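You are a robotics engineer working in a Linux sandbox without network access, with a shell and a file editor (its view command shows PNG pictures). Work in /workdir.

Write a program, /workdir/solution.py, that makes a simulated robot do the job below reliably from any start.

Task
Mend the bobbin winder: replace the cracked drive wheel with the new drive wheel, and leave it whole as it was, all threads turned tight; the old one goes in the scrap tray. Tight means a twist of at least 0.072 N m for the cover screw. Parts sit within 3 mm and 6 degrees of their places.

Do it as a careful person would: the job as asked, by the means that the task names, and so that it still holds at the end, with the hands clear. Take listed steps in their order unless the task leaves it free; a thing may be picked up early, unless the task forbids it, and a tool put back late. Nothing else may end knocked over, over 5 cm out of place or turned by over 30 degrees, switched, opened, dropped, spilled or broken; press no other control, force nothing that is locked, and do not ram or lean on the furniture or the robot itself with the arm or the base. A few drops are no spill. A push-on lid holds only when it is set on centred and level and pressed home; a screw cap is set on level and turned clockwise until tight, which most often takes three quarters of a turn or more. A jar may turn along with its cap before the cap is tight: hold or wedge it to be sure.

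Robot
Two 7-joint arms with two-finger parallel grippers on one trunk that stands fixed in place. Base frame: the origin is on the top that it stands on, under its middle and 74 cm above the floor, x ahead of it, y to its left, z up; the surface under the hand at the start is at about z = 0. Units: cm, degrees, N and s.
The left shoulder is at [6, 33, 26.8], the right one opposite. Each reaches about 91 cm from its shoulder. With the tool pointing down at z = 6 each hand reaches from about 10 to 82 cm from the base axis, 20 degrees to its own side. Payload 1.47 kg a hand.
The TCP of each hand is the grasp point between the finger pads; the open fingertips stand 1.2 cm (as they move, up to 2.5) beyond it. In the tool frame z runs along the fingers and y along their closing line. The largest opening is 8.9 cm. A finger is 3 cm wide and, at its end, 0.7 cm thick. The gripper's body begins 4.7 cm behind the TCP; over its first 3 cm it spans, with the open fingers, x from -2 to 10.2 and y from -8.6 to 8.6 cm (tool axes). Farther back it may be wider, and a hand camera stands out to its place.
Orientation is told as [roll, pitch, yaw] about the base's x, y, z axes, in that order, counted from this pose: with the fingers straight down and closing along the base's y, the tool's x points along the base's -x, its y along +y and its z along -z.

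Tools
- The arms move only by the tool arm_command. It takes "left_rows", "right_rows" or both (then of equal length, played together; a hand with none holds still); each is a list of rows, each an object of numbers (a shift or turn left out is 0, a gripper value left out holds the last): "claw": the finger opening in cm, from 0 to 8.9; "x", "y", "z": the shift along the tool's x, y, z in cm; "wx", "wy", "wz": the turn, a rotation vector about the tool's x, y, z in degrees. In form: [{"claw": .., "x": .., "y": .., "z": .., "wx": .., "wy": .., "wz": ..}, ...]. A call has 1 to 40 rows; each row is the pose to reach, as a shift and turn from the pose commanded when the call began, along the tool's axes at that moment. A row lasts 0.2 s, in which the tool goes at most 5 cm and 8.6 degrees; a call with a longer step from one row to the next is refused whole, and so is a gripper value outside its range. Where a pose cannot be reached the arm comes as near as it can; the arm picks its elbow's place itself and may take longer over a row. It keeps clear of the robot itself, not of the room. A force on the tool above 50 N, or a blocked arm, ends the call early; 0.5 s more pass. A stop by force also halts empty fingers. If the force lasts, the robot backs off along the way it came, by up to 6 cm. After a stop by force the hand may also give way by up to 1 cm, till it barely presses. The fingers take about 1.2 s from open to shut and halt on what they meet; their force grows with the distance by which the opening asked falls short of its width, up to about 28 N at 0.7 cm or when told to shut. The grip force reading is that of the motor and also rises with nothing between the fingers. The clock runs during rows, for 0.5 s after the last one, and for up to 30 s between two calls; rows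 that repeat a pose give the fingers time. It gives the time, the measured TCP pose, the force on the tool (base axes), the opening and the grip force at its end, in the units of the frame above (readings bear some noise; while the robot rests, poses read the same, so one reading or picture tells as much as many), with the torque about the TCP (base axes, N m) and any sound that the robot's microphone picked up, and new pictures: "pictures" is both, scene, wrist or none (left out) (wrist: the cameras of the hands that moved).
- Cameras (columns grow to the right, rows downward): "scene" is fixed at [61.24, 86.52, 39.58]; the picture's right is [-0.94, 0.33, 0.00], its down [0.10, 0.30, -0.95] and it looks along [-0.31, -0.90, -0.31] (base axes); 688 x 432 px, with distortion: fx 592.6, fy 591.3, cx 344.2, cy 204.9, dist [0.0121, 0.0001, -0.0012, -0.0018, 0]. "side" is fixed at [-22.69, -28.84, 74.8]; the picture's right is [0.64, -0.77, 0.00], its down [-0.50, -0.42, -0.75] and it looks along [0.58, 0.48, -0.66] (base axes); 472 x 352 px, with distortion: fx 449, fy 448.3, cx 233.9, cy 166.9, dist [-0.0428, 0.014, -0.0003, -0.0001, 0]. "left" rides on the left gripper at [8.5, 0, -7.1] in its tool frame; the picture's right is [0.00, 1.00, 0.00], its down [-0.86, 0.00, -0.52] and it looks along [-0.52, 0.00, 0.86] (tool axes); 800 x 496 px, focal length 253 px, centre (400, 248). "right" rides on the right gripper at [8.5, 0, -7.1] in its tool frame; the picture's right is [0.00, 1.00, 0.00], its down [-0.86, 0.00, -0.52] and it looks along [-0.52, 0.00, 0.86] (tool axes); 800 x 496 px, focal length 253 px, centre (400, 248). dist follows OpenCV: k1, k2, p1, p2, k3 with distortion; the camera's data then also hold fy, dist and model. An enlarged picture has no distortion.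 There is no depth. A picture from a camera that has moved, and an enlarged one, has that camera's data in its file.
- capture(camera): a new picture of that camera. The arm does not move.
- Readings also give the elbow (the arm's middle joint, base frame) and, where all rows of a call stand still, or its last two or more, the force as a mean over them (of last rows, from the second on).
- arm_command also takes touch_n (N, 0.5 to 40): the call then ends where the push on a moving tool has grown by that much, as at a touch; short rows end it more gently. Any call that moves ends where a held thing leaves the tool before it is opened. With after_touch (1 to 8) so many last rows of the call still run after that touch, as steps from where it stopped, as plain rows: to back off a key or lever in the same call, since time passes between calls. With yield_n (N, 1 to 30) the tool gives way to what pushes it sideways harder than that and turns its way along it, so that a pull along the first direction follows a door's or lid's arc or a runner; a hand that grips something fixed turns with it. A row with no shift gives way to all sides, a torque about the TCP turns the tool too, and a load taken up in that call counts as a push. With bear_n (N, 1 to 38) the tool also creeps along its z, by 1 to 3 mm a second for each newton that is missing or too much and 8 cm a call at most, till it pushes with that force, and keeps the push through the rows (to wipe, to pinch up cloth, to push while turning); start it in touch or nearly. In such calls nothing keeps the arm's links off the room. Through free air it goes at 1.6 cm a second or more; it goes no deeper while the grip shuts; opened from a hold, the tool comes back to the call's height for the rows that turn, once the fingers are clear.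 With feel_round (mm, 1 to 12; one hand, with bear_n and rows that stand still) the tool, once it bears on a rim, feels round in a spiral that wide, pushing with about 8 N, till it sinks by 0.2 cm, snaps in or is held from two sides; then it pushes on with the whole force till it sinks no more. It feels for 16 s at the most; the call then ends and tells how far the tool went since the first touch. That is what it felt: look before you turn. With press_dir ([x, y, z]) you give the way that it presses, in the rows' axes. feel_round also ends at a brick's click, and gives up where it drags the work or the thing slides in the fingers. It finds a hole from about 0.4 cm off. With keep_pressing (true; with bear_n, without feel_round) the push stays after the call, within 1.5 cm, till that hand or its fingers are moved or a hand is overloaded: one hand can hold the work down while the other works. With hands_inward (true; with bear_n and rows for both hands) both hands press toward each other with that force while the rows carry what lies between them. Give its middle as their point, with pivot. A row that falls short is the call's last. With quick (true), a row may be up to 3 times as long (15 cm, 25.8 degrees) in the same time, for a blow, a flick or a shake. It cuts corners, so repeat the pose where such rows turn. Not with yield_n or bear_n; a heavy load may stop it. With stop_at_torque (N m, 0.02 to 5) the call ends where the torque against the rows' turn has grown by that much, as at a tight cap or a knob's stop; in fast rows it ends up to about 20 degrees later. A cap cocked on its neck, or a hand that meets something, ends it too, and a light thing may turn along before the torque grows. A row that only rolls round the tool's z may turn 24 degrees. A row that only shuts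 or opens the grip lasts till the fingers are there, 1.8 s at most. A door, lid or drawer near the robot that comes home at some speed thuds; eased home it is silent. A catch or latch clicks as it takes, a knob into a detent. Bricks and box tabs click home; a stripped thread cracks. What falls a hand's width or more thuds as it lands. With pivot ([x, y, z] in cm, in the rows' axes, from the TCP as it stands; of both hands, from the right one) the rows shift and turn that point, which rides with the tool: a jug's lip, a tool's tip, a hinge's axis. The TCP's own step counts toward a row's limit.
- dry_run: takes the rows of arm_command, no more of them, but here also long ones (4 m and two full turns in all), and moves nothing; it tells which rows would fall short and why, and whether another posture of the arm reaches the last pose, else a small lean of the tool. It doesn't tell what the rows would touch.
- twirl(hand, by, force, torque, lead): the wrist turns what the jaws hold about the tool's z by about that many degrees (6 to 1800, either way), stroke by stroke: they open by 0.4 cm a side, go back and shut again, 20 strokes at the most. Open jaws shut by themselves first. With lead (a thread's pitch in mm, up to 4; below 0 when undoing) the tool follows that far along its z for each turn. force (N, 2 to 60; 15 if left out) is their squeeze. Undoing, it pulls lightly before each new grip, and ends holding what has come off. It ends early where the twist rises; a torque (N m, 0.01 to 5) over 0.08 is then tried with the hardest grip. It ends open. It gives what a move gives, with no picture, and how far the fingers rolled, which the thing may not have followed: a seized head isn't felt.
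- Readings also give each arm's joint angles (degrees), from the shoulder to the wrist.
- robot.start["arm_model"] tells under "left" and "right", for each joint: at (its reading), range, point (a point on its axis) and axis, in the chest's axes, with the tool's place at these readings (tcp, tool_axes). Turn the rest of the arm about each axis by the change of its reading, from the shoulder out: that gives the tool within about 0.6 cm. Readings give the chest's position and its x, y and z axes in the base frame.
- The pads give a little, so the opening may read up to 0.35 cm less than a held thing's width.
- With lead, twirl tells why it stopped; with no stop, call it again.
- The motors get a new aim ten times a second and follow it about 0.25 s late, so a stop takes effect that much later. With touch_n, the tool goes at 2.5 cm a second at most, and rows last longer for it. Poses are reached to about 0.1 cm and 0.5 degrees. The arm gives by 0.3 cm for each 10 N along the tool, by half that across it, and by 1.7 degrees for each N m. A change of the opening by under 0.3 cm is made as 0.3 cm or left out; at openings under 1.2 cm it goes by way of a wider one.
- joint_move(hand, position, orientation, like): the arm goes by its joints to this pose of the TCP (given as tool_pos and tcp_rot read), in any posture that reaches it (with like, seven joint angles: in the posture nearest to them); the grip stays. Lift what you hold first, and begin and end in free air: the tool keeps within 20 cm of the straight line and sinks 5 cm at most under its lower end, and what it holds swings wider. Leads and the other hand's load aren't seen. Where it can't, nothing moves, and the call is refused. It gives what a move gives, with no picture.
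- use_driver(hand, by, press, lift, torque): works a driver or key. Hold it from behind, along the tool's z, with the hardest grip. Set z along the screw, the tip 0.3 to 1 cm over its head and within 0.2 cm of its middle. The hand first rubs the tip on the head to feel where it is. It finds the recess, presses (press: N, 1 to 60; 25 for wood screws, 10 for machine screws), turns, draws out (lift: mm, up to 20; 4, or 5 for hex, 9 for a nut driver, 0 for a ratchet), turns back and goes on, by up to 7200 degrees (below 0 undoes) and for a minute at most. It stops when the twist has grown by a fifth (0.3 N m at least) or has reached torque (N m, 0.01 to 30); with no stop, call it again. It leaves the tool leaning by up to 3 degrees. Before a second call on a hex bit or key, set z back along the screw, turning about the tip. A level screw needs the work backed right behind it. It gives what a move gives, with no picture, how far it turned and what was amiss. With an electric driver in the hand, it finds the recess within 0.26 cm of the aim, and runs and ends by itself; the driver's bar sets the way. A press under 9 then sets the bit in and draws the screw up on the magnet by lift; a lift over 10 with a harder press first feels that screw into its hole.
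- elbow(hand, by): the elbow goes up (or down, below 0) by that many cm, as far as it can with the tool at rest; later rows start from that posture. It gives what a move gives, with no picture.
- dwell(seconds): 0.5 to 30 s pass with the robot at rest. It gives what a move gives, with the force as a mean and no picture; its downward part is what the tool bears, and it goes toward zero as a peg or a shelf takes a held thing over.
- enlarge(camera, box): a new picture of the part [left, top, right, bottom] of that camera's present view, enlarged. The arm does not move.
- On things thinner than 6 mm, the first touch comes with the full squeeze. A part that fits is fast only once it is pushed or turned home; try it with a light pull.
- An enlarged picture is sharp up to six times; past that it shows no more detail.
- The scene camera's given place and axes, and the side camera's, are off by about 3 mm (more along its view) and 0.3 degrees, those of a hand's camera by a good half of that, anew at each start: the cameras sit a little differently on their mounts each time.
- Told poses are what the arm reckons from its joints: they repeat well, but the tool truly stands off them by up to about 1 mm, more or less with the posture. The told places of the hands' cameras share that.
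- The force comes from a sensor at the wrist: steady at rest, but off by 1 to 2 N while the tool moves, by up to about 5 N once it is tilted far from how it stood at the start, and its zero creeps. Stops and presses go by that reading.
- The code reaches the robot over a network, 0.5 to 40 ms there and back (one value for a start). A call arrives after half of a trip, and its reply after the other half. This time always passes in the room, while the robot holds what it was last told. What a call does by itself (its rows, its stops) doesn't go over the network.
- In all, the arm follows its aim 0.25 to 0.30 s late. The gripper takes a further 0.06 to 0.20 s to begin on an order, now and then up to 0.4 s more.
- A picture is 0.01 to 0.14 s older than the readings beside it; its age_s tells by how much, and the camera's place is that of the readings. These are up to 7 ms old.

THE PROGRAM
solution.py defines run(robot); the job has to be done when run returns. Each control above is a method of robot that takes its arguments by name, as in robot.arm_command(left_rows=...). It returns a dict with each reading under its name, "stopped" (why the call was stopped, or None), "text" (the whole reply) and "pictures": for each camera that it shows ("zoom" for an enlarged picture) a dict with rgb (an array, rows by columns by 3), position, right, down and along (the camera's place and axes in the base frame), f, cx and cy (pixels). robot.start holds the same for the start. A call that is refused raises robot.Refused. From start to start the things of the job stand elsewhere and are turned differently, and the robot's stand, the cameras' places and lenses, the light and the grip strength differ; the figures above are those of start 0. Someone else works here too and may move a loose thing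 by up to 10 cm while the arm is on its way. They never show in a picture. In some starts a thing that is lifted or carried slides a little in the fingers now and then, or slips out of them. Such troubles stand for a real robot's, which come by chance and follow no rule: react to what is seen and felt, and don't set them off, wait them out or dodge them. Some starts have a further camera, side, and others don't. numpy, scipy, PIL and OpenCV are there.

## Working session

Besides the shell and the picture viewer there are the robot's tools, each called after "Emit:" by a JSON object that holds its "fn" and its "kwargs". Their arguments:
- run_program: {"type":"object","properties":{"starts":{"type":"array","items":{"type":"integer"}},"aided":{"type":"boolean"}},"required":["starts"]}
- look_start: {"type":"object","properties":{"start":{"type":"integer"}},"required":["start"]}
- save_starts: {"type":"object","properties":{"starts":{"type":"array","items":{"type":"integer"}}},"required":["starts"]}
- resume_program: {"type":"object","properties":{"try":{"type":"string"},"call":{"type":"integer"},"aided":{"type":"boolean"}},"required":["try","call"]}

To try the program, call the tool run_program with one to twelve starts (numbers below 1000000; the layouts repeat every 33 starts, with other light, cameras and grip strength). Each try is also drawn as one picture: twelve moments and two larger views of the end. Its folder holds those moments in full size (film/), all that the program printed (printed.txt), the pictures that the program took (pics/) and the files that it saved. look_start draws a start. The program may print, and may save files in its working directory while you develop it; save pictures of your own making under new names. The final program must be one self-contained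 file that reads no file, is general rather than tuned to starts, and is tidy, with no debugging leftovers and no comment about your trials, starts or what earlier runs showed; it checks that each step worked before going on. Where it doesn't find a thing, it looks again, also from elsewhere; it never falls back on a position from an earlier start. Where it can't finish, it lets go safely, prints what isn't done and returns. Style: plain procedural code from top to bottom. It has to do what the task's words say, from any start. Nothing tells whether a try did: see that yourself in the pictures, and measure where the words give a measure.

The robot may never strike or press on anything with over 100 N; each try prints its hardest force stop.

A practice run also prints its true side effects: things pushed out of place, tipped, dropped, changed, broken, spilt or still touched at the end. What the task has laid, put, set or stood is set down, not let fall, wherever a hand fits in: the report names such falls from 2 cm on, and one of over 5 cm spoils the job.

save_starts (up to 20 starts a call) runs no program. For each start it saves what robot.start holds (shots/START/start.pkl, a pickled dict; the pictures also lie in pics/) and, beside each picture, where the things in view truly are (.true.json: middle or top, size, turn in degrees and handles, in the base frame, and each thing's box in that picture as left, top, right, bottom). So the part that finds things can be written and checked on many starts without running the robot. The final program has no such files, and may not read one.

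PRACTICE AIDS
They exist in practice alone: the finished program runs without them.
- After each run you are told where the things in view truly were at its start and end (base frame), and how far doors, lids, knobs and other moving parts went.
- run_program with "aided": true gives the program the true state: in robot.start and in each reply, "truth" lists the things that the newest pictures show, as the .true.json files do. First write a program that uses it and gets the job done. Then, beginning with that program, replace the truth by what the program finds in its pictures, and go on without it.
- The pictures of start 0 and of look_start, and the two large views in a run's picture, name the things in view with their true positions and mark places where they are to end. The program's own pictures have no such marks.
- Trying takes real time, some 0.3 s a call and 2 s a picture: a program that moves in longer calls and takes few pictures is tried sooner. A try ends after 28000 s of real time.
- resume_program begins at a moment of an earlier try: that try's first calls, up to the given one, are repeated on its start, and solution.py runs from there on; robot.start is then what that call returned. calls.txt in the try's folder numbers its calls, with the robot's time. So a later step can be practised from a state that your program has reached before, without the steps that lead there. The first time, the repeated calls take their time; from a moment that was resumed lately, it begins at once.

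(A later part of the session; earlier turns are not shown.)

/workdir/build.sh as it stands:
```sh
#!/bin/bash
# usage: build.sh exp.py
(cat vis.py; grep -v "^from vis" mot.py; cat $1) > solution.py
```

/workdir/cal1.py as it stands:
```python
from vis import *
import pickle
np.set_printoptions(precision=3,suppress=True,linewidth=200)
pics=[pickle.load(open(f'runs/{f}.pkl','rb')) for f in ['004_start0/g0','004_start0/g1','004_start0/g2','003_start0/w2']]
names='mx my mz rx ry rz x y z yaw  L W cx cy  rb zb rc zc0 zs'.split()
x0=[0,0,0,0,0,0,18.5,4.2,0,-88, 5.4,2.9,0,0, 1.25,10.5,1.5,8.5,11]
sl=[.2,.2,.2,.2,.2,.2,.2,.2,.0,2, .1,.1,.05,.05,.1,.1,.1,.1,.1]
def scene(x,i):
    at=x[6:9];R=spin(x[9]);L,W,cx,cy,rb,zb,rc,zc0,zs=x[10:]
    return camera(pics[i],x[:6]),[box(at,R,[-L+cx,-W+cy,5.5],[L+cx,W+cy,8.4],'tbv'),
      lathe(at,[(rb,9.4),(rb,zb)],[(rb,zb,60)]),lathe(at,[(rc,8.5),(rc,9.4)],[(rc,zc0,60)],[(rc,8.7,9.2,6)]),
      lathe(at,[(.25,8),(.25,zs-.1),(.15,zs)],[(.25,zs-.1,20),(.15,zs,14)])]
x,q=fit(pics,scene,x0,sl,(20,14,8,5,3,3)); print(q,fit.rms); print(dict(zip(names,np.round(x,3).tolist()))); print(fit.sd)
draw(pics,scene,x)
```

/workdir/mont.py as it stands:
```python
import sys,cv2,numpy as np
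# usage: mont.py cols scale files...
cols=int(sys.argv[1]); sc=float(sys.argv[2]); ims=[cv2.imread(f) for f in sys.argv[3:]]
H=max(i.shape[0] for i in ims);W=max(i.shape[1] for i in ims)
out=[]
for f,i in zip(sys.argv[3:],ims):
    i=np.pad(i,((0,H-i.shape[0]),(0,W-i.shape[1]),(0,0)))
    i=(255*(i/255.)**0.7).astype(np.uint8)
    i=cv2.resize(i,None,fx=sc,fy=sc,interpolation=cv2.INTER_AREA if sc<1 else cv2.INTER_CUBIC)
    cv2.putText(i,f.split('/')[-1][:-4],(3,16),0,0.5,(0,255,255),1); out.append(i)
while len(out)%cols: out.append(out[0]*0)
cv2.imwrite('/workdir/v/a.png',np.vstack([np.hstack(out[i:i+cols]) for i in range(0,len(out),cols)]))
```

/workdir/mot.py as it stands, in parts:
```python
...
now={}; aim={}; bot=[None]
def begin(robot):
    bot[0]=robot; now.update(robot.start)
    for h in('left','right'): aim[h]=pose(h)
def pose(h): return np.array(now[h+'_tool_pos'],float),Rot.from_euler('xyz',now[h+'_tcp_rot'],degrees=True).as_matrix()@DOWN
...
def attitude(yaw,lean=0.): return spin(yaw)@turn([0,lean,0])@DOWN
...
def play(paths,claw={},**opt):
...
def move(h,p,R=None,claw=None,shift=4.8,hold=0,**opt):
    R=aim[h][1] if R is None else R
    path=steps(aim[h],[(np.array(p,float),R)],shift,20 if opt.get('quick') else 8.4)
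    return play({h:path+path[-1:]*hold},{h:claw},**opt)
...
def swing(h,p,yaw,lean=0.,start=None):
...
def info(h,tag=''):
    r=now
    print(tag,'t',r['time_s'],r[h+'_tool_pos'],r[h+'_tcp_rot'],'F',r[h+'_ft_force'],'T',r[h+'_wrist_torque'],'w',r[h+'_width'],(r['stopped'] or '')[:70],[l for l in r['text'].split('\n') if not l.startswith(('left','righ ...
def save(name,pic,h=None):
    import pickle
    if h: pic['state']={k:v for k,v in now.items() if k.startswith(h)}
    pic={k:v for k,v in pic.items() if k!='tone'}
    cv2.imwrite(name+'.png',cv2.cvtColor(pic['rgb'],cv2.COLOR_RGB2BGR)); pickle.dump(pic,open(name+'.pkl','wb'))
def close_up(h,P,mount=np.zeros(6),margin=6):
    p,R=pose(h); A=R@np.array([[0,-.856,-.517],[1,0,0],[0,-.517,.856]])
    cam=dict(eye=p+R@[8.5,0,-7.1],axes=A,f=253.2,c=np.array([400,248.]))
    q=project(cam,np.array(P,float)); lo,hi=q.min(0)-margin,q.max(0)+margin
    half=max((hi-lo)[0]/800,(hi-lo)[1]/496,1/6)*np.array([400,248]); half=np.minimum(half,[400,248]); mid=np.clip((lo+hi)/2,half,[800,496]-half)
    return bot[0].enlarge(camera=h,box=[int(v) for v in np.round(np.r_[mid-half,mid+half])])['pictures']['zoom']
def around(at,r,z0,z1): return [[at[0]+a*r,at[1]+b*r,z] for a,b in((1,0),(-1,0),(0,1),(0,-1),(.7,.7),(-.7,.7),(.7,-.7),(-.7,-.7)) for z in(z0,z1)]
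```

View /workdir/v/a.png

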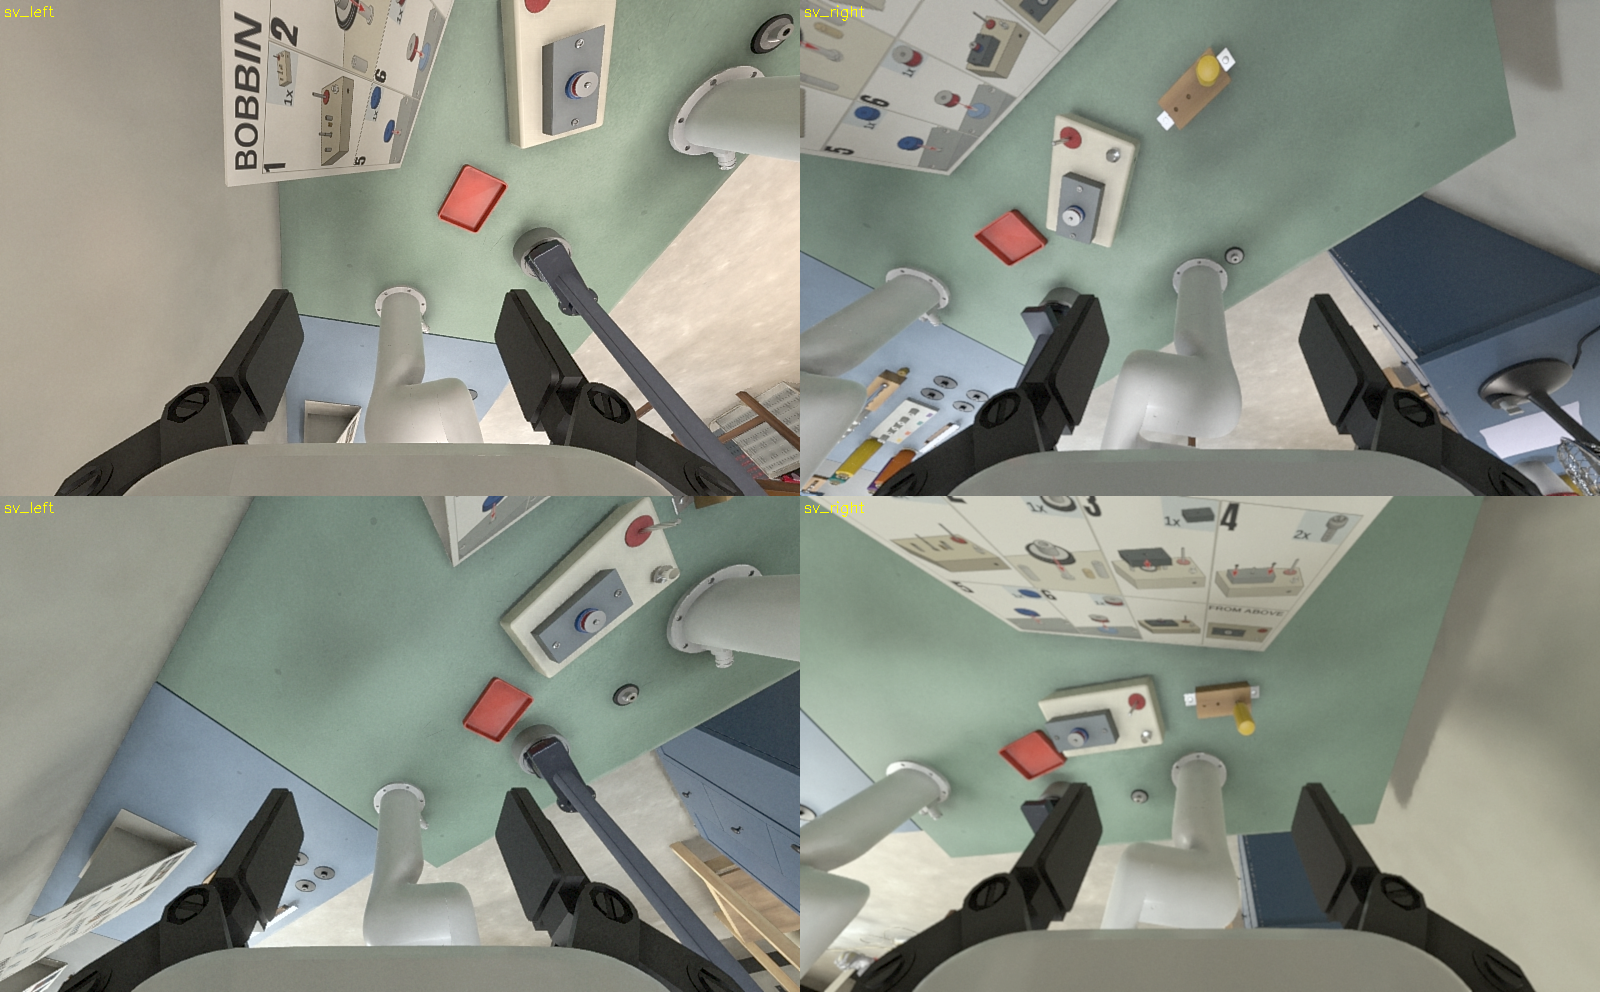

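```bash
cd /workdir && tail -12 runs/009_start0/calls.txt | cut -c1-200; echo; tail -12 runs/011_start0/calls.txt | cut -c1-200; echo; tail -40 runs/011_start0/printed.txt | cut -c1-260; echo; sed -n '/^def run/,$p' runs/011_start0/solution.py; echo;  sed -n '/^def run/,$p' runs/012_start0/solution.py; cat runs/012_start0/printed.txt | cut -c1-260
```

```text
70 84.8 s arm_command
71 84.8 s enlarge
72 86.7 s arm_command
73 89.4 s arm_command
74 89.4 s enlarge
75 89.5 s enlarge
76 89.5 s capture
77 89.5 s enlarge
78 91.8 s arm_command
79 92.8 s arm_command
80 92.8 s enlarge
81 92.8 s capture

81 159.1 s use_driver
82 159.1 s capture
83 159.1 s enlarge
84 212.3 s use_driver
85 212.3 s capture
86 212.4 s enlarge
87 258.6 s use_driver
88 258.6 s capture
89 258.6 s enlarge
90 287.2 s use_driver
91 287.3 s capture
92 287.3 s enlarge

    mv [18.8 -0.2 21.7] t 93.5 pos [18.78, -0.22, 21.79] [-0.1, 0.2, -0.1] F [0.2, 0.3, -0.6] T [-0.03, 0.02, 0.01] w 2.6 g 27.7 None 
     t 159.1 pos [18.37, -0.3, 21.51] [-0.6, -0.4, 27.3] F [0.0, -0.2, -0.8] T [0.03, -0.01, 0.01] w 2.6 g 27.9 None 
   >> ['time_s: 159.1', 'turned: -843.0'] ['stopped', 'text', 'time_s', 'turned', 'truth', 'pictures']
[52.7, -23.4, 15.6, 141.2, 6.1, 61.6, -143.2]
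       [('bobbin winder', [18.6, 1.2, 5.5], -88.0, 0), ('cover screw', [18.4, 8.6, 8.0], -88.0, 0), ('cover screw', [18.6, -0.2, 8.2], 30.0, 0), ('cross screwdriver', [18.4, -0.3, 16.5], -62.0, 2)]
     t 212.3 pos [18.38, -0.45, 21.71] [-0.1, 2.1, 29.7] F [0.2, -0.3, -0.8] T [0.05, 0.03, -0.01] w 2.6 g 27.5 None 
   >> ['time_s: 212.3', 'turned: -837.0'] ['stopped', 'text', 'time_s', 'turned', 'truth', 'pictures']
[59.6, -21.7, 8.1, 139.8, 4.6, 63.6, -144.8]
       [('bobbin winder', [18.6, 1.2, 5.5], -88.0, 0), ('cover screw', [18.4, 8.6, 8.0], -88.0, 0), ('cover screw', [18.6, -0.2, 8.4], 122.0, 0), ('cross screwdriver', [18.4, -0.4, 16.7], -60.0, 2)]
     t 258.6 pos [18.42, -0.37, 21.77] [-0.2, 5.0, 34.5] F [0.5, 0.0, -0.7] T [-0.01, 0.06, -0.02] w 2.6 g 27.5 None 
   >> ['time_s: 258.6', 'turned: -749.0'] ['stopped', 'text', 'time_s', 'turned', 'truth', 'pictures']
[63.2, -19.3, 4.0, 137.3, 4.2, 66.4, -149.4]
       [('bobbin winder', [18.6, 1.2, 5.5], -88.0, 0), ('cover screw', [18.4, 8.6, 8.0], -88.0, 0), ('cover screw', [18.6, -0.2, 8.5], 126.0, 0), ('cross screwdriver', [18.3, -0.4, 16.8], -55.0, 2)]
     t 287.2 pos [18.33, -0.91, 20.25] [-0.7, 4.6, 82.8] F [-0.4, -0.3, -0.2] T [-0.05, 0.0, 0.0] w 2.56 g 27.8 the work gives way under the push 
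   >> ['time_s: 287.2', 'turned: -417.0', 'stopped: the work gives way under the push'] ['stopped', 'text', 'time_s', 'turned', 'truth', 'pictures']
[124.0, -30.0, -48.4, 138.8, -24.5, 69.0, -171.9]
       [('bobbin winder', [18.6, 1.2, 5.5], -88.0, 0), ('cover screw', [18.4, 8.6, 8.0], -88.0, 0), ('cover screw', [18.6, -0.2, 8.5], -61.0, 0), ('cross screwdriver', [18.4, -1.0, 16.2], 119.0, 6)]

def run(robot):
    upd(robot.start)
    h='right'; R=rot_of([0,0,0])
    mv(robot,h,[18.8,-0.2,21.7],R)
    for i in range(4):
        r=upd(robot.use_driver(hand=h,by=-1080,press=10,lift=4,torque=1.0)); info(h); extra(r); print(r['right_joint angles'])
        tr(robot,['screw','winder'])
        zoom(robot,h,f'u{i}',[340,175,460,250])

def run(robot):
    upd(robot.start)
    h='right'; R=rot_of([0,0,0])
    p,_=pose(h)
    mv(robot,h,p+[0,0,2],pose(h)[1])
    mv(robot,h,[18.4,8.6,26],rot_of([0,0,-60]))
    print(st.r['right_joint angles'])
    R=rot_of([0,0,-60])
    mv(robot,h,[18.4,8.6,21.7],R)
    zoom(robot,h,'e0',[340,175,460,250])
    r=upd(robot.use_driver(hand=h,by=-90,press=10,lift=4,torque=1.0)); info(h); extra(r); print(r['right_joint angles'])
    zoom(robot,h,'e1',[340,175,460,250])
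    tr(robot,['screw'])
    for k in range(3):
        j=st.r['right_joint angles'][6]
        a=145-j
        n=int(abs(a)/23)+1
        upd(robot.arm_command(right_rows=[{'wz':a*(i+1)/n} for i in range(n)])); info(h,'back'); print(st.r['right_joint angles'])
        zoom(robot,h,f'f{k}',[340,175,460,250])
        upd(robot.arm_command(right_rows=[{'z':0.2*(i+1)} for i in range(5)],touch_n=3)); info(h,'touch')
        upd(robot.arm_command(right_rows=[{}]*4,bear_n=8)); info(h,'bear')
        for m in range(3):
            upd(robot.arm_command(right_rows=[{'wz':-15*(i+1)} for i in range(6)],bear_n=8)); info(h,'turn'); extra(st.r)
        tr(robot,['screw'])
        upd(robot.arm_command(right_rows=[{'z':-0.7}]*2)); info(h,'lift')
    mv [18.42 -0.38 23.77] t 259.3 pos [18.44, -0.38, 23.77] [-0.2, 5.0, 34.4] F [-0.1, -0.3, -1.0] T [0.06, -0.01, -0.01] w 2.6 g 27.8 None 
    mv [18.4  8.6 26. ] t 262.2 pos [18.4, 8.62, 26.01] [0.0, -0.1, -60.0] F [0.2, -0.2, -0.8] T [0.03, 0.03, 0.0] w 2.6 g 28.3 None 
[52.9, -8.3, 19.4, 120.1, 2.9, 67.8, -49.0]
    mv [18.4  8.6 21.7] t 263.2 pos [18.43, 8.68, 21.68] [0.1, -0.1, -59.9] F [-0.1, -0.1, -0.6] T [0.02, -0.03, 0.0] w 2.6 g 28.2 None 
     t 326.0 pos [18.76, 7.22, 20.68] [0.5, 6.3, 161.7] F [-0.5, 0.1, 0.4] T [0.02, -0.03, 0.0] w 2.6 g 27.5 the bit has found no recess 
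   >> ['time_s: 326.0', 'turned: 0.0', 'stopped: the bit has found no recess'] ['stopped', 'text', 'time_s', 'turned', 'truth', 'pictures']
[30.5, -9.7, 43.2, 128.3, 0.4, 59.5, 91.4]
       [('cover screw', [18.4, 8.6, 8.0], -88.0, 0), ('cover screw', [18.6, -0.2, 8.5], 126.0, 0), ('cross screwdriver', [18.8, 7.2, 15.7], 72.0, 2)]
    back t 327.2 pos [18.8, 7.17, 20.63] [-5.0, 3.9, 107.8] F [-0.5, 0.1, -0.3] T [-0.01, -0.11, 0.01] w 2.6 g 27.8 None 
[24.3, -11.2, 48.7, 128.7, 2.5, 59.0, 143.3]
    touch t 328.3 pos [18.79, 7.21, 20.63] [-5.0, 3.9, 108.0] F [-0.8, -0.2, 0.5] T [-0.01, -0.09, 0.01] w 2.6 g 27.9 stopped in row 3 (right hand): the force on the tool changed by as much as was asked; the commanded pose now lies on the row's line, as far al
    bear t 329.6 pos [18.81, 7.25, 20.64] [-5.1, 3.9, 108.0] F [-1.2, -1.3, 7.7] T [-0.11, -0.06, 0.01] w 2.6 g 28.0 None 
    turn t 331.4 pos [18.89, 7.49, 20.65] [3.8, 4.9, -161.9] F [-0.9, 0.5, 7.7] T [0.03, -0.03, 0.0] w 2.6 g 27.8 None 
   >> ['time_s: 331.4', "right joints allow a turn about the tool's z of: [160.0, -230.0]"] ['stopped', 'text', 'time_s', "right joints allow a turn about the tool's z of", 'truth', 'pictures']
    turn t 333.1 pos [18.83, 7.26, 20.44] [5.1, -3.8, -72.3] F [-1.3, 0.0, 5.8] T [-0.13, -0.05, -0.01] w 2.6 g 28.0 None 
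   >> ['time_s: 333.1', "right joints allow a turn about the tool's z of: [250.0, -140.0]"] ['stopped', 'text', 'time_s', "right joints allow a turn about the tool's z of", 'truth', 'pictures']
    turn t 334.9 pos [18.88, 7.2, 20.0] [-4.4, -5.2, 18.3] F [1.5, -0.3, -0.4] T [0.0, -0.31, 0.02] w 2.6 g 27.7 None 
   >> ['time_s: 334.9', "right joints allow a turn about the tool's z of: [340.0, -50.0]"] ['stopped', 'text', 'time_s', "right joints allow a turn about the tool's z of", 'truth', 'pictures']
       [('cover screw', [18.4, 8.6, 8.0], -88.0, 0), ('cover screw', [18.6, -0.2, 8.5], 126.0, 0), ('cross screwdriver', [19.8, 7.1, 15.1], -72.0, 15)]
    lift t 335.8 pos [18.75, 7.26, 20.73] [-4.2, -4.9, 18.2] F [-0.5, -0.1, -0.6] T [0.02, -0.09, 0.01] w 2.6 g 27.9 None 
    back t 338.8 pos [18.74, 7.16, 20.73] [-4.9, 4.4, 111.1] F [-0.4, -0.2, -0.5] T [0.01, -0.06, 0.02] w 2.6 g 28.2 None 
[23.0, -11.6, 50.2, 128.6, 2.7, 59.3, 139.9]
    touch t 339.9 pos [18.72, 7.28, 20.6] [-4.9, 4.4, 111.1] F [-0.7, -0.3, 0.4] T [0.02, -0.1, 0.01] w 2.6 g 28.4 stopped in row 3 (right hand): the force on the tool changed by as much as was asked; the commanded pose now lies on the row's line, as far along
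    bear t 341.2 pos [18.77, 7.3, 20.6] [-4.9, 4.3, 111.1] F [-1.8, -1.2, 7.9] T [-0.05, 0.04, 0.01] w 2.6 g 28.0 None 
    turn t 343.0 pos [18.83, 7.49, 20.65] [4.2, 5.2, -158.8] F [0.4, 1.2, 7.6] T [0.07, -0.13, 0.01] w 2.6 g 27.7 None 
   >> ['time_s: 343.0', "right joints allow a turn about the tool's z of: [160.0, -230.0]"] ['stopped', 'text', 'time_s', "right joints allow a turn about the tool's z of", 'truth', 'pictures']
    turn t 344.7 pos [18.82, 7.36, 20.39] [4.5, -4.5, -69.1] F [-1.8, -0.6, 5.4] T [-0.25, 0.01, -0.03] w 2.6 g 28.2 None 
   >> ['time_s: 344.7', "right joints allow a turn about the tool's z of: [250.0, -140.0]"] ['stopped', 'text', 'time_s', "right joints allow a turn about the tool's z of", 'truth', 'pictures']
    turn t 346.6 pos [18.96, 7.2, 19.38] [-4.3, -5.1, 21.3] F [0.6, 0.1, -0.6] T [0.02, -0.27, 0.03] w 2.6 g 27.5 None 
   >> ['time_s: 346.6', "right joints allow a turn about the tool's z of: [340.0, -50.0]"] ['stopped', 'text', 'time_s', "right joints allow a turn about the tool's z of", 'truth', 'pictures']
       [('cover screw', [18.4, 8.6, 8.0], -88.0, 0), ('cover screw', [18.6, -0.2, 8.5], 126.0, 0), ('cross screwdriver', [19.9, 7.2, 14.5], -69.0, 16)]
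    lift t 347.5 pos [18.76, 7.19, 20.11] [-4.2, -4.8, 21.2] F [-0.3, -0.1, -0.5] T [0.02, -0.06, 0.02] w 2.6 g 28.2 None 
    back t 350.5 pos [18.75, 7.43, 20.6] [-4.6, 4.4, 111.0] F [-2.4, -1.8, 9.2] T [-0.11, 0.12, 0.03] w 2.6 g 27.8 None 
[23.0, -10.5, 50.3, 128.0, 2.0, 59.4, 140.6]
    touch t 351.5 pos [18.72, 7.36, 20.61] [-4.7, 4.4, 110.9] F [-0.7, 0.1, 0.4] T [0.01, -0.04, 0.02] w 2.6 g 28.1 stopped in row 2 (right hand): the force on the tool changed by as much as was asked; the commanded pose now lies on the row's line, as far alon
    bear t 352.9 pos [18.78, 7.34, 20.6] [-4.6, 4.2, 111.0] F [-1.7, -1.3, 8.1] T [-0.04, 0.07, 0.02] w 2.6 g 28.0 None 
    turn t 354.7 pos [18.87, 7.42, 20.61] [3.9, 4.8, -158.7] F [-1.0, 1.8, 6.2] T [0.14, 0.06, -0.01] w 2.6 g 27.6 None 
   >> ['time_s: 354.7', "right joints allow a turn about the tool's z of: [160.0, -230.0]"] ['stopped', 'text', 'time_s', "right joints allow a turn about the tool's z of", 'truth', 'pictures']
    turn t 356.5 pos [18.84, 7.2, 20.33] [4.9, -4.2, -69.2] F [-1.4, -0.2, 5.2] T [-0.12, -0.04, -0.01] w 2.6 g 27.8 None 
   >> ['time_s: 356.5', "right joints allow a turn about the tool's z of: [250.0, -140.0]"] ['stopped', 'text', 'time_s', "right joints allow a turn about the tool's z of", 'truth', 'pictures']
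    turn t 358.2 pos [18.91, 7.23, 19.19] [-4.4, -4.8, 21.4] F [-0.7, 0.0, -0.4] T [0.0, -0.11, 0.01] w 2.6 g 28.0 None 
   >> ['time_s: 358.2', "right joints allow a turn about the tool's z of: [340.0, -50.0]"] ['stopped', 'text', 'time_s', "right joints allow a turn about the tool's z of", 'truth', 'pictures']
       [('cover screw', [18.4, 8.6, 8.0], -88.0, 0), ('cover screw', [18.6, -0.2, 8.5], 126.0, 0), ('cross screwdriver', [19.9, 7.2, 14.3], -68.0, 16)]
    lift t 359.2 pos [18.8, 7.2, 19.82] [-4.5, -4.7, 21.3] F [-0.5, -0.3, -0.5] T [0.04, -0.08, 0.02] w 2.6 g 28.0 None 
```

```bash
cd /workdir && ls runs/009_start0 runs/011_start0 runs/012_start0; sed -n '/^def run/,$p' runs/009_start0/solution.py; cat runs/009_start0/printed.txt | cut -c1-260; cat lib0.py
```

```text
runs/009_start0:
calls.txt
d0.pkl
d0.png
d1.pkl
d1.png
d2.pkl
d2.png
d3.pkl
d3.png
d4.pkl
d4.png
film
film.png
pics
printed.txt
s1.pkl
s1.png
solution.py

runs/011_start0:
calls.txt
film
film.png
pics
printed.txt
solution.py
u0.pkl
u0.png
u1.pkl
u1.png
u2.pkl
u2.png
u3.pkl
u3.png

runs/012_start0:
calls.txt
e0.pkl
e0.png
e1.pkl
e1.png
f0.pkl
f0.png
f1.pkl
f1.png
f2.pkl
f2.png
film
film.png
pics
printed.txt
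solution.py
def run(robot):
    upd(robot.start)
    h='right'; R=rot_of([0,0,35]); l='left'
    mv(robot,h,[18.5,4.2,15],R)
    p,RL=pose(l)
    mv(robot,l,p+[2,1.4,3],RL)
    mv(robot,l,p+[10,12,15],RL)
    mv(robot,l,[35,35,32],rot_of([0,0,-145]))
    R=rot_of([0,0,0])
    mv(robot,h,[31,2,15],R)
    mv(robot,h,[31,2,3.2],R)
    mv(robot,h,[31,2,2],R,touch_n=3,step=0.3)
    claw(robot,h,4.5)
    mv(robot,h,[31,2,22],R)
    mv(robot,h,[34.1,-24.1,22],R)
    zoom(robot,h,'d0',[300,170,500,320])
    mv(robot,h,[34.1,-24.1,12.8],R,touch_n=3)
    zoom(robot,h,'d1',[300,150,500,350])
    claw(robot,h,0)
    mv(robot,h,[34.1,-24.1,26],R,step=2)
    zoom(robot,h,'d2',[300,170,500,350])
    zoom(robot,h,'d3',[340,175,460,250])
    truth(robot,'scene')
    r=robot.enlarge(camera='scene',box=[230,60,370,230]); save('s1',r['pictures']['zoom'])
    mv(robot,h,[18.6,-0.2,26],R)
    mv(robot,h,[18.6,-0.2,12.3+8.8+0.6],R)
    zoom(robot,h,'d4',[340,175,460,250])
    truth(robot,'scene')
    mv [18.5  4.2 15. ] t 66.5 pos [18.52, 4.2, 15.0] [0.0, 0.2, 35.0] F [0.0, 0.0, -0.2] T [0.0, -0.01, 0.01] w 3.0 g 27.8 None 
    mv [23.83  9.78 14.1 ] t 67.2 pos [23.73, 9.76, 13.26] [0.0, -44.8, -145.1] F [0.1, -0.2, -0.5] T [-0.01, 0.06, -0.01] w 0.0 g 22.9 None 
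    mv [31.83 20.38 26.1 ] t 68.8 pos [31.81, 20.45, 26.18] [-0.4, -45.4, -145.0] F [0.5, 0.1, -0.5] T [-0.05, 0.11, -0.01] w 0.0 g 22.8 None 
    mv [35 35 32] t 70.7 pos [35.0, 34.91, 32.01] [0.0, -0.2, -145.2] F [0.2, -0.3, -0.2] T [0.03, 0.04, 0.0] w 0.0 g 22.2 None 
    mv [31  2 15] t 72.2 pos [31.05, 2.0, 14.98] [0.1, -0.2, -0.1] F [0.0, 0.3, 0.2] T [-0.05, -0.01, 0.01] w 3.0 g 27.4 None 
    mv [31.   2.   3.2] t 73.4 pos [30.87, 2.04, 3.21] [-0.2, 0.1, 0.0] F [0.0, 0.2, 0.3] T [-0.03, 0.0, 0.02] w 3.0 g 27.6 None 
    mv [31  2  2] t 74.9 pos [31.02, 1.98, 2.54] [-0.2, 0.1, 0.1] F [0.1, -0.2, 0.6] T [0.03, 0.0, 0.01] w 3.0 g 27.8 stopped in row 5 (right hand): the force on the tool changed by as much as was asked; the commanded pose now lies on the row's line, as far al
    claw 4.50 t 76.2 pos [31.02, 1.98, 2.54] [-0.2, 0.1, 0.1] F [0.0, -0.1, 0.3] T [0.02, -0.01, 0.0] w 4.48 g 0.1 None 
    mv [31  2 22] t 77.8 pos [30.95, 1.85, 21.92] [0.2, 0.0, 0.0] F [-0.1, 0.2, -0.2] T [-0.03, -0.03, -0.01] w 4.48 g 0.1 None 
    mv [ 34.1 -24.1  22. ] t 80.5 pos [34.09, -24.01, 22.03] [0.1, 0.1, 0.0] F [0.1, 0.0, 0.1] T [0.0, 0.02, 0.0] w 4.48 g 0.0 None 
    mv [ 34.1 -24.1  12.8] t 84.8 pos [34.17, -24.11, 12.79] [0.1, 0.1, 0.0] F [0.0, 0.1, 0.2] T [0.0, -0.01, 0.01] w 4.48 g 0.0 None 
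    claw 0.00 t 86.7 pos [34.17, -24.12, 12.85] [0.0, -0.1, 0.0] F [0.0, 0.0, 0.5] T [0.03, 0.01, 0.0] w 2.6 g 28.2 None 
    mv [ 34.1 -24.1  26. ] t 89.4 pos [34.1, -24.13, 25.96] [0.0, -0.2, 0.0] F [0.2, 0.0, -0.5] T [0.01, 0.01, 0.0] w 2.6 g 28.2 None 
       bobbin winder [18.6, 1.2, 5.5] [20.0, 12.0, 11.0] -88.0 0 [0.0, 11.0]
       new drive wheel [41.3, 9.1, 1.1] [4.4, 4.4, 2.1] -4.0 0 [0.0, 2.1]
       wheel cover [18.5, 4.2, 6.9] [10.8, 5.8, 2.9] -89.0 0 [5.5, 8.4]
       bobbin [31.0, 9.0, 0.6] [2.6, 2.4, 1.1] -89.0 0 [0.0, 1.1]
       cover screw [18.4, 8.6, 8.0] [0.9, 0.9, 1.6] -88.0 0 [7.2, 8.8]
       cover screw [18.6, -0.2, 8.0] [0.9, 0.9, 1.6] -88.0 0 [7.2, 8.8]
       bobbin collar [31.0, 2.0, 0.5] [3.0, 2.9, 0.9] -123.0 0 [0.0, 0.9]
       cross screwdriver [34.1, -24.1, 20.9] [2.6, 2.6, 14.6] -90.0 1 [13.6, 28.2]
    mv [18.6 -0.2 26. ] t 91.8 pos [18.56, -0.21, 26.03] [0.0, 0.1, -0.1] F [0.1, 0.1, -0.4] T [-0.01, 0.01, 0.0] w 2.6 g 28.6 None 
    mv [18.6 -0.2 21.7] t 92.8 pos [18.65, -0.16, 21.61] [-0.1, 0.2, -0.1] F [0.1, 0.1, -0.7] T [-0.02, 0.02, 0.0] w 2.6 g 27.8 None 
       bobbin winder [18.6, 1.2, 5.5] [20.0, 12.0, 11.0] -88.0 0 [0.0, 11.0]
       new drive wheel [41.3, 9.1, 1.1] [4.4, 4.4, 2.1] -4.0 0 [0.0, 2.1]
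       wheel cover [18.5, 4.2, 6.9] [10.8, 5.8, 2.9] -89.0 0 [5.5, 8.4]
       bobbin [31.0, 9.0, 0.6] [2.6, 2.4, 1.1] -89.0 0 [0.0, 1.1]
       cover screw [18.4, 8.6, 8.0] [0.9, 0.9, 1.6] -88.0 0 [7.2, 8.8]
       cover screw [18.6, -0.2, 8.0] [0.9, 0.9, 1.6] -88.0 0 [7.2, 8.8]
       bobbin collar [31.0, 2.0, 0.5] [3.0, 2.9, 0.9] -123.0 0 [0.0, 0.9]
       cracked drive wheel [18.5, 4.2, 6.9] [4.4, 4.4, 2.1] -88.0 0 [5.8, 7.9]
       cross screwdriver [18.5, -0.2, 16.6] [2.6, 2.6, 14.6] -90.0 1 [9.3, 23.9]
import numpy as np, cv2
from scipy.spatial.transform import Rotation as Rot
R0=np.diag([-1.,1.,-1.])
def rot_of(rpy): return Rot.from_euler('xyz',rpy,degrees=True).as_matrix()@R0
class S: pass
st=S()
def upd(r):
    st.r=r; return r
def pose(h):
    return np.array(st.r[h+'_tool_pos'],float), rot_of(st.r[h+'_tcp_rot'])
def move(robot,h,p,R,claw=None,step=4.0,ang=8.0,hold=0,**kw):
    p0,Ra=pose(h)
    d=Ra.T@(np.array(p,float)-p0); w=Rot.from_matrix(Ra.T@R).as_rotvec(degrees=True)
    n=int(max(1,np.ceil(np.linalg.norm(d)/step),np.ceil(np.linalg.norm(w)/ang)))
    rows=[]
    for i in list(range(1,n+1))+[n]*hold:
        t=i/n
        row=dict(zip(['x','y','z','wx','wy','wz'],map(float,list(d*t)+list(w*t))))
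        if claw is not None: row['claw']=claw
        rows.append(row)
    r=upd(robot.arm_command(**{h+'_rows':rows},**kw))
    print('move',np.round(p,2),'->',r[h+'_tool_pos'],r[h+'_tcp_rot'],r['stopped'],r[h+'_joint angles'])
    return r
def save(name,pic):
    import pickle
    cv2.imwrite(name+'.png',cv2.cvtColor(pic['rgb'],cv2.COLOR_RGB2BGR))
    pickle.dump(pic,open(name+'.pkl','wb'))
def tip(w): return 1.2+np.sqrt(5.5**2-(3.5465-(8.89-w)/2)**2)-4.2039
def info(h,tag=''):
    r=st.r
    print('   ',tag,'t',r['time_s'],'pos',r[h+'_tool_pos'],r[h+'_tcp_rot'],'F',r[h+'_ft_force'],'T',r[h+'_wrist_torque'],'w',r[h+'_width'],'g',r[h+'_finger_force'],r['stopped'],r.get('sound',''))
def claw(robot,h,w,n=2):
    upd(robot.arm_command(**{h+'_rows':[{'claw':w}]*n})); info(h,'claw %.2f'%w)
def zoom(robot,h,name,box):
    r=robot.enlarge(camera=h,box=box); pic=r['pictures']['zoom']; pic['state']={k:v for k,v in st.r.items() if k.startswith(h)}; save(name,pic); return pic
def cap(robot,h,name):
    r=robot.capture(camera=h); pic=r['pictures'][h]; pic['state']={k:v for k,v in st.r.items() if k.startswith(h)}; save(name,pic); return r
def truth(robot,cam='side'):
    r=robot.capture(camera=cam)
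    for t in r['truth']:
        if t['name'] not in('leaflet','scrap','scrap tray'): print('      ',t['name'],t.get('centre'),t['size'],t['yaw'],t.get('tilt'),t.get('foot_top_z'))
def mv(robot,h,p,R,**kw):
    p0,Ra=pose(h)
    d=Ra.T@(np.array(p,float)-p0); w=Rot.from_matrix(Ra.T@R).as_rotvec(degrees=True)
    step=kw.pop('step',4.0); cl=kw.pop('claw',None); hold=kw.pop('hold',0)
    n=int(max(1,np.ceil(np.linalg.norm(d)/step),np.ceil(np.linalg.norm(w)/8)))
    rows=[]
    for i in list(range(1,n+1))+[n]*hold:
        t=i/n
        row=dict(zip(['x','y','z','wx','wy','wz'],map(float,list(d*t)+list(w*t))))
        if cl is not None: row['claw']=cl
        rows.append(row)
    upd(robot.arm_command(**{h+'_rows':rows},**kw)); info(h,'mv '+str(np.round(p,2)))
    return st.r
def frame(z,x):
    z=np.array(z,float);z/=np.linalg.norm(z);x=np.array(x,float);x=x-z*(x@z);x/=np.linalg.norm(x)
    return np.c_[x,np.cross(z,x),z]
def dry(robot,h,p,R):
    p0,Ra=pose(h)
    d=Ra.T@(np.array(p,float)-p0); w=Rot.from_matrix(Ra.T@R).as_rotvec(degrees=True)
    r=robot.dry_run(**{h+'_rows':[dict(zip(['x','y','z','wx','wy','wz'],map(float,list(d)+list(w))))]})
    print('dry',np.round(p,1),{k:v for k,v in r.items() if k not in('pictures','truth')})
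def extra(r):
    print('   >>',[l for l in r['text'].split('\n') if not l.startswith(('left_','right_','chest'))], [k for k in r if not k.startswith(('left_','right_','chest'))])
def tr(robot,names,cam='scene'):
    r=robot.capture(camera=cam)
    print('      ',[(t['name'],t.get('centre'),t['yaw'],t.get('tilt')) for t in r['truth'] if any(n in t['name'] for n in names)])
```

```bash
cd /workdir && python3 cal1.py; python3 cal2.py; python3 mont.py 2 1 runs/009_start0/d1.png runs/009_start0/d2.png runs/009_start0/d4.png runs/011_start0/u2.png
```

```text
0.7688679245283019 0.3286770657201349
{'mx': -0.04, 'my': -0.228, 'mz': 0.311, 'rx': -0.049, 'ry': 0.035, 'rz': -0.004, 'x': 18.487, 'y': 4.185, 'z': 0.0, 'yaw': -88.562, 'L': 5.413, 'W': 2.898, 'cx': 0.017, 'cy': -0.013, 'rb': 1.29, 'zb': 10.531, 'rc': 1.508, 'zc0': 8.578, 'zs': 10.984}
[0.032 0.024 0.048 0.076 0.112 0.169 0.003 0.003 0.199 0.017 0.009 0.005 0.006 0.005 0.013 0.006 0.018 0.015]
0.8102466793168881 0.29361305145948696
{'x': 34.141, 'y': -24.095, 'z': 0.5, 'tx': 0.231, 'ty': 0.054, 'hx': 0.3, 'hy': -0.045, 'hz': 12.251, 'htx': -0.285, 'hty': 1.562, 'rs': 0.298, 'zd': 1.465, 'zh0': 7.44, 'rh': 1.282, 'zh1': 14.1, 'rt': 1.083, 'sx': 0.175, 'sy': 0.385}
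[0.064 0.013 0.01  0.065 0.261 0.034 0.004 0.02  0.047 0.152 0.002 0.063 0.047 0.005 0.3   0.005 0.032 0.058]
```

View /workdir/v/a.png

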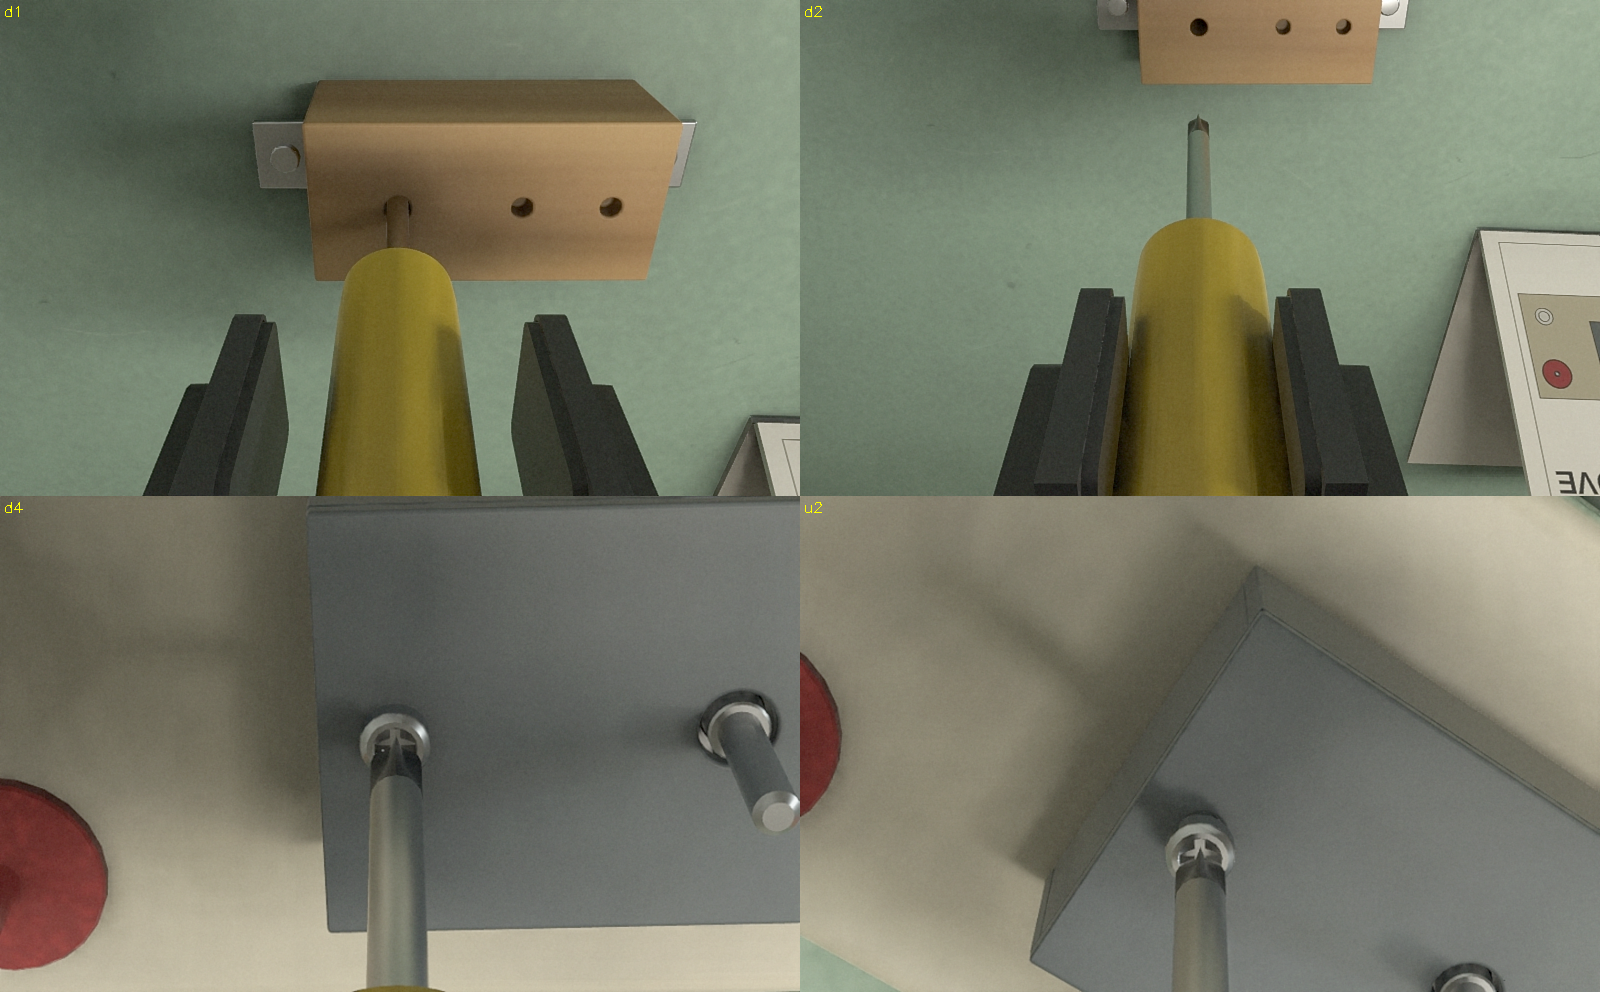

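```bash
cd /workdir && cat > exp.py <<'EOF'
def run(robot):
    begin(robot)
    h,l='right','left'
    move(h,[18.6,-0.2,26.3])
    play({h:swing(h,[22,5,26.3],-20),l:swing(l,[31,11.3,26],-145,-45)},quick=True)
    move(l,[29,9.9,17],claw=8.8,hold=2)
    info(l)
    for k,yaw in enumerate((-20,-110,-200,-260)):
        play({h:swing(h,[22,5,26.3],yaw)},quick=True); move(h,[22,5,26.3],attitude(yaw),hold=1); info(h); print(now['right_joint angles'])
        pic=close_up(l,around([22,5],1,13,17)); pic['other']=pose(h); save(f'L{k}',pic,l)
        pic=close_up(l,around([22,5],2,13,26)); pic['other']=pose(h); save(f'M{k}',pic,l)
        pic=close_up(h,around([22,5],1,13,22)); save(f'R{k}',pic,h)
EOF
./build.sh exp.py
```

```text
(no output)
```

Emit:
{"fn": "resume_program", "kwargs": {"try": "009_start0", "call": 79, "aided": true}}

```text
start 0: the program ran to its end; ended at 107 s after 23 calls; force stops 0; side effects: bw driver is still touched; picture: runs/014_start0/film.png
truly, at the start (base frame, cm): bobbin winder middle [18.6, 1.2, 5.5], turned -88.0 degrees; new drive wheel middle [41.3, 9.1, 1.1], turned -4.0 degrees; wheel cover middle [18.5, 4.2, 6.9], turned -88.0 degrees; bobbin middle [18.5, 4.2, 10.0], turned -88.0 degrees; cover screw middle [18.4, 8.6, 8.0], turned -88.0 degrees; bobbin collar middle [18.5, 4.2, 9.0], turned -88.0 degrees; scrap top [35.8, 27.7, 0.4], turned -109.0 degrees; leaflet middle [56.7, 11.9, 13.3], turned -93.0 degrees; scrap tray middle [35.8, 27.7, 1.1], turned -109.0 degrees; cross screwdriver middle [34.1, -24.1, 7.8], turned -90.0 degrees
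truly, at the end (base frame, cm): bobbin winder middle [18.6, 1.2, 5.5], turned -88.0 degrees; new drive wheel middle [41.3, 9.1, 1.1], turned -4.0 degrees; wheel cover middle [18.5, 4.2, 6.9], turned -89.0 degrees; bobbin middle [31.0, 9.0, 0.6], turned -89.0 degrees; cover screw middle [18.4, 8.6, 8.0], turned -88.0 degrees; cover screw middle [18.6, -0.2, 8.0], turned -88.0 degrees; bobbin collar middle [31.0, 2.0, 0.5], turned -123.0 degrees; cracked drive wheel middle [18.5, 4.2, 6.9], turned -88.0 degrees; scrap top [35.8, 27.7, 0.4], turned -109.0 degrees; cross screwdriver middle [22.0, 5.0, 21.2], turned 10.0 degrees; scrap tray middle [35.8, 27.7, 1.1], turned -109.0 degrees; leaflet middle [56.7, 11.9, 13.3], turned -93.0 degrees
 t 96.7 [28.96, 9.9, 16.96] [-0.1, -45.0, -145.1] F [0.3, 0.0, -0.2] T [-0.01, 0.07, 0.0] w 8.83  
 t 98.4 [21.93, 5.0, 26.38] [-0.1, 0.0, -19.6] F [0.2, -0.1, -0.6] T [0.02, 0.03, 0.0] w 2.6  
[27.5, -15.4, 36.1, 123.7, 9.6, 69.1, -101.2]
 t 101.2 [21.94, 4.99, 26.38] [0.0, 0.0, -109.7] F [0.1, -0.1, -0.5] T [0.01, 0.01, 0.01] w 2.6  
[12.7, -19.4, 48.5, 123.5, 15.3, 70.3, -16.0]
 t 104.0 [21.99, 4.95, 26.34] [-0.1, 0.3, 160.3] F [0.2, 0.0, -0.2] T [0.01, 0.02, 0.0] w 2.6  
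[-5.0, -29.8, 60.9, 122.9, 26.6, 74.3, 64.3]
 t 106.6 [22.01, 5.04, 26.3] [0.0, 0.0, 100.1] F [0.2, 0.0, -0.9] T [0.0, 0.03, 0.0] w 2.6  
[-16.7, -42.1, 65.5, 121.3, 38.1, 81.5, 115.0]
```

```bash
cd /workdir && python3 mont.py 2 1 runs/014_start0/L0.png runs/014_start0/L1.png runs/014_start0/M2.png runs/014_start0/R2.png
```

```text
(no output)
```

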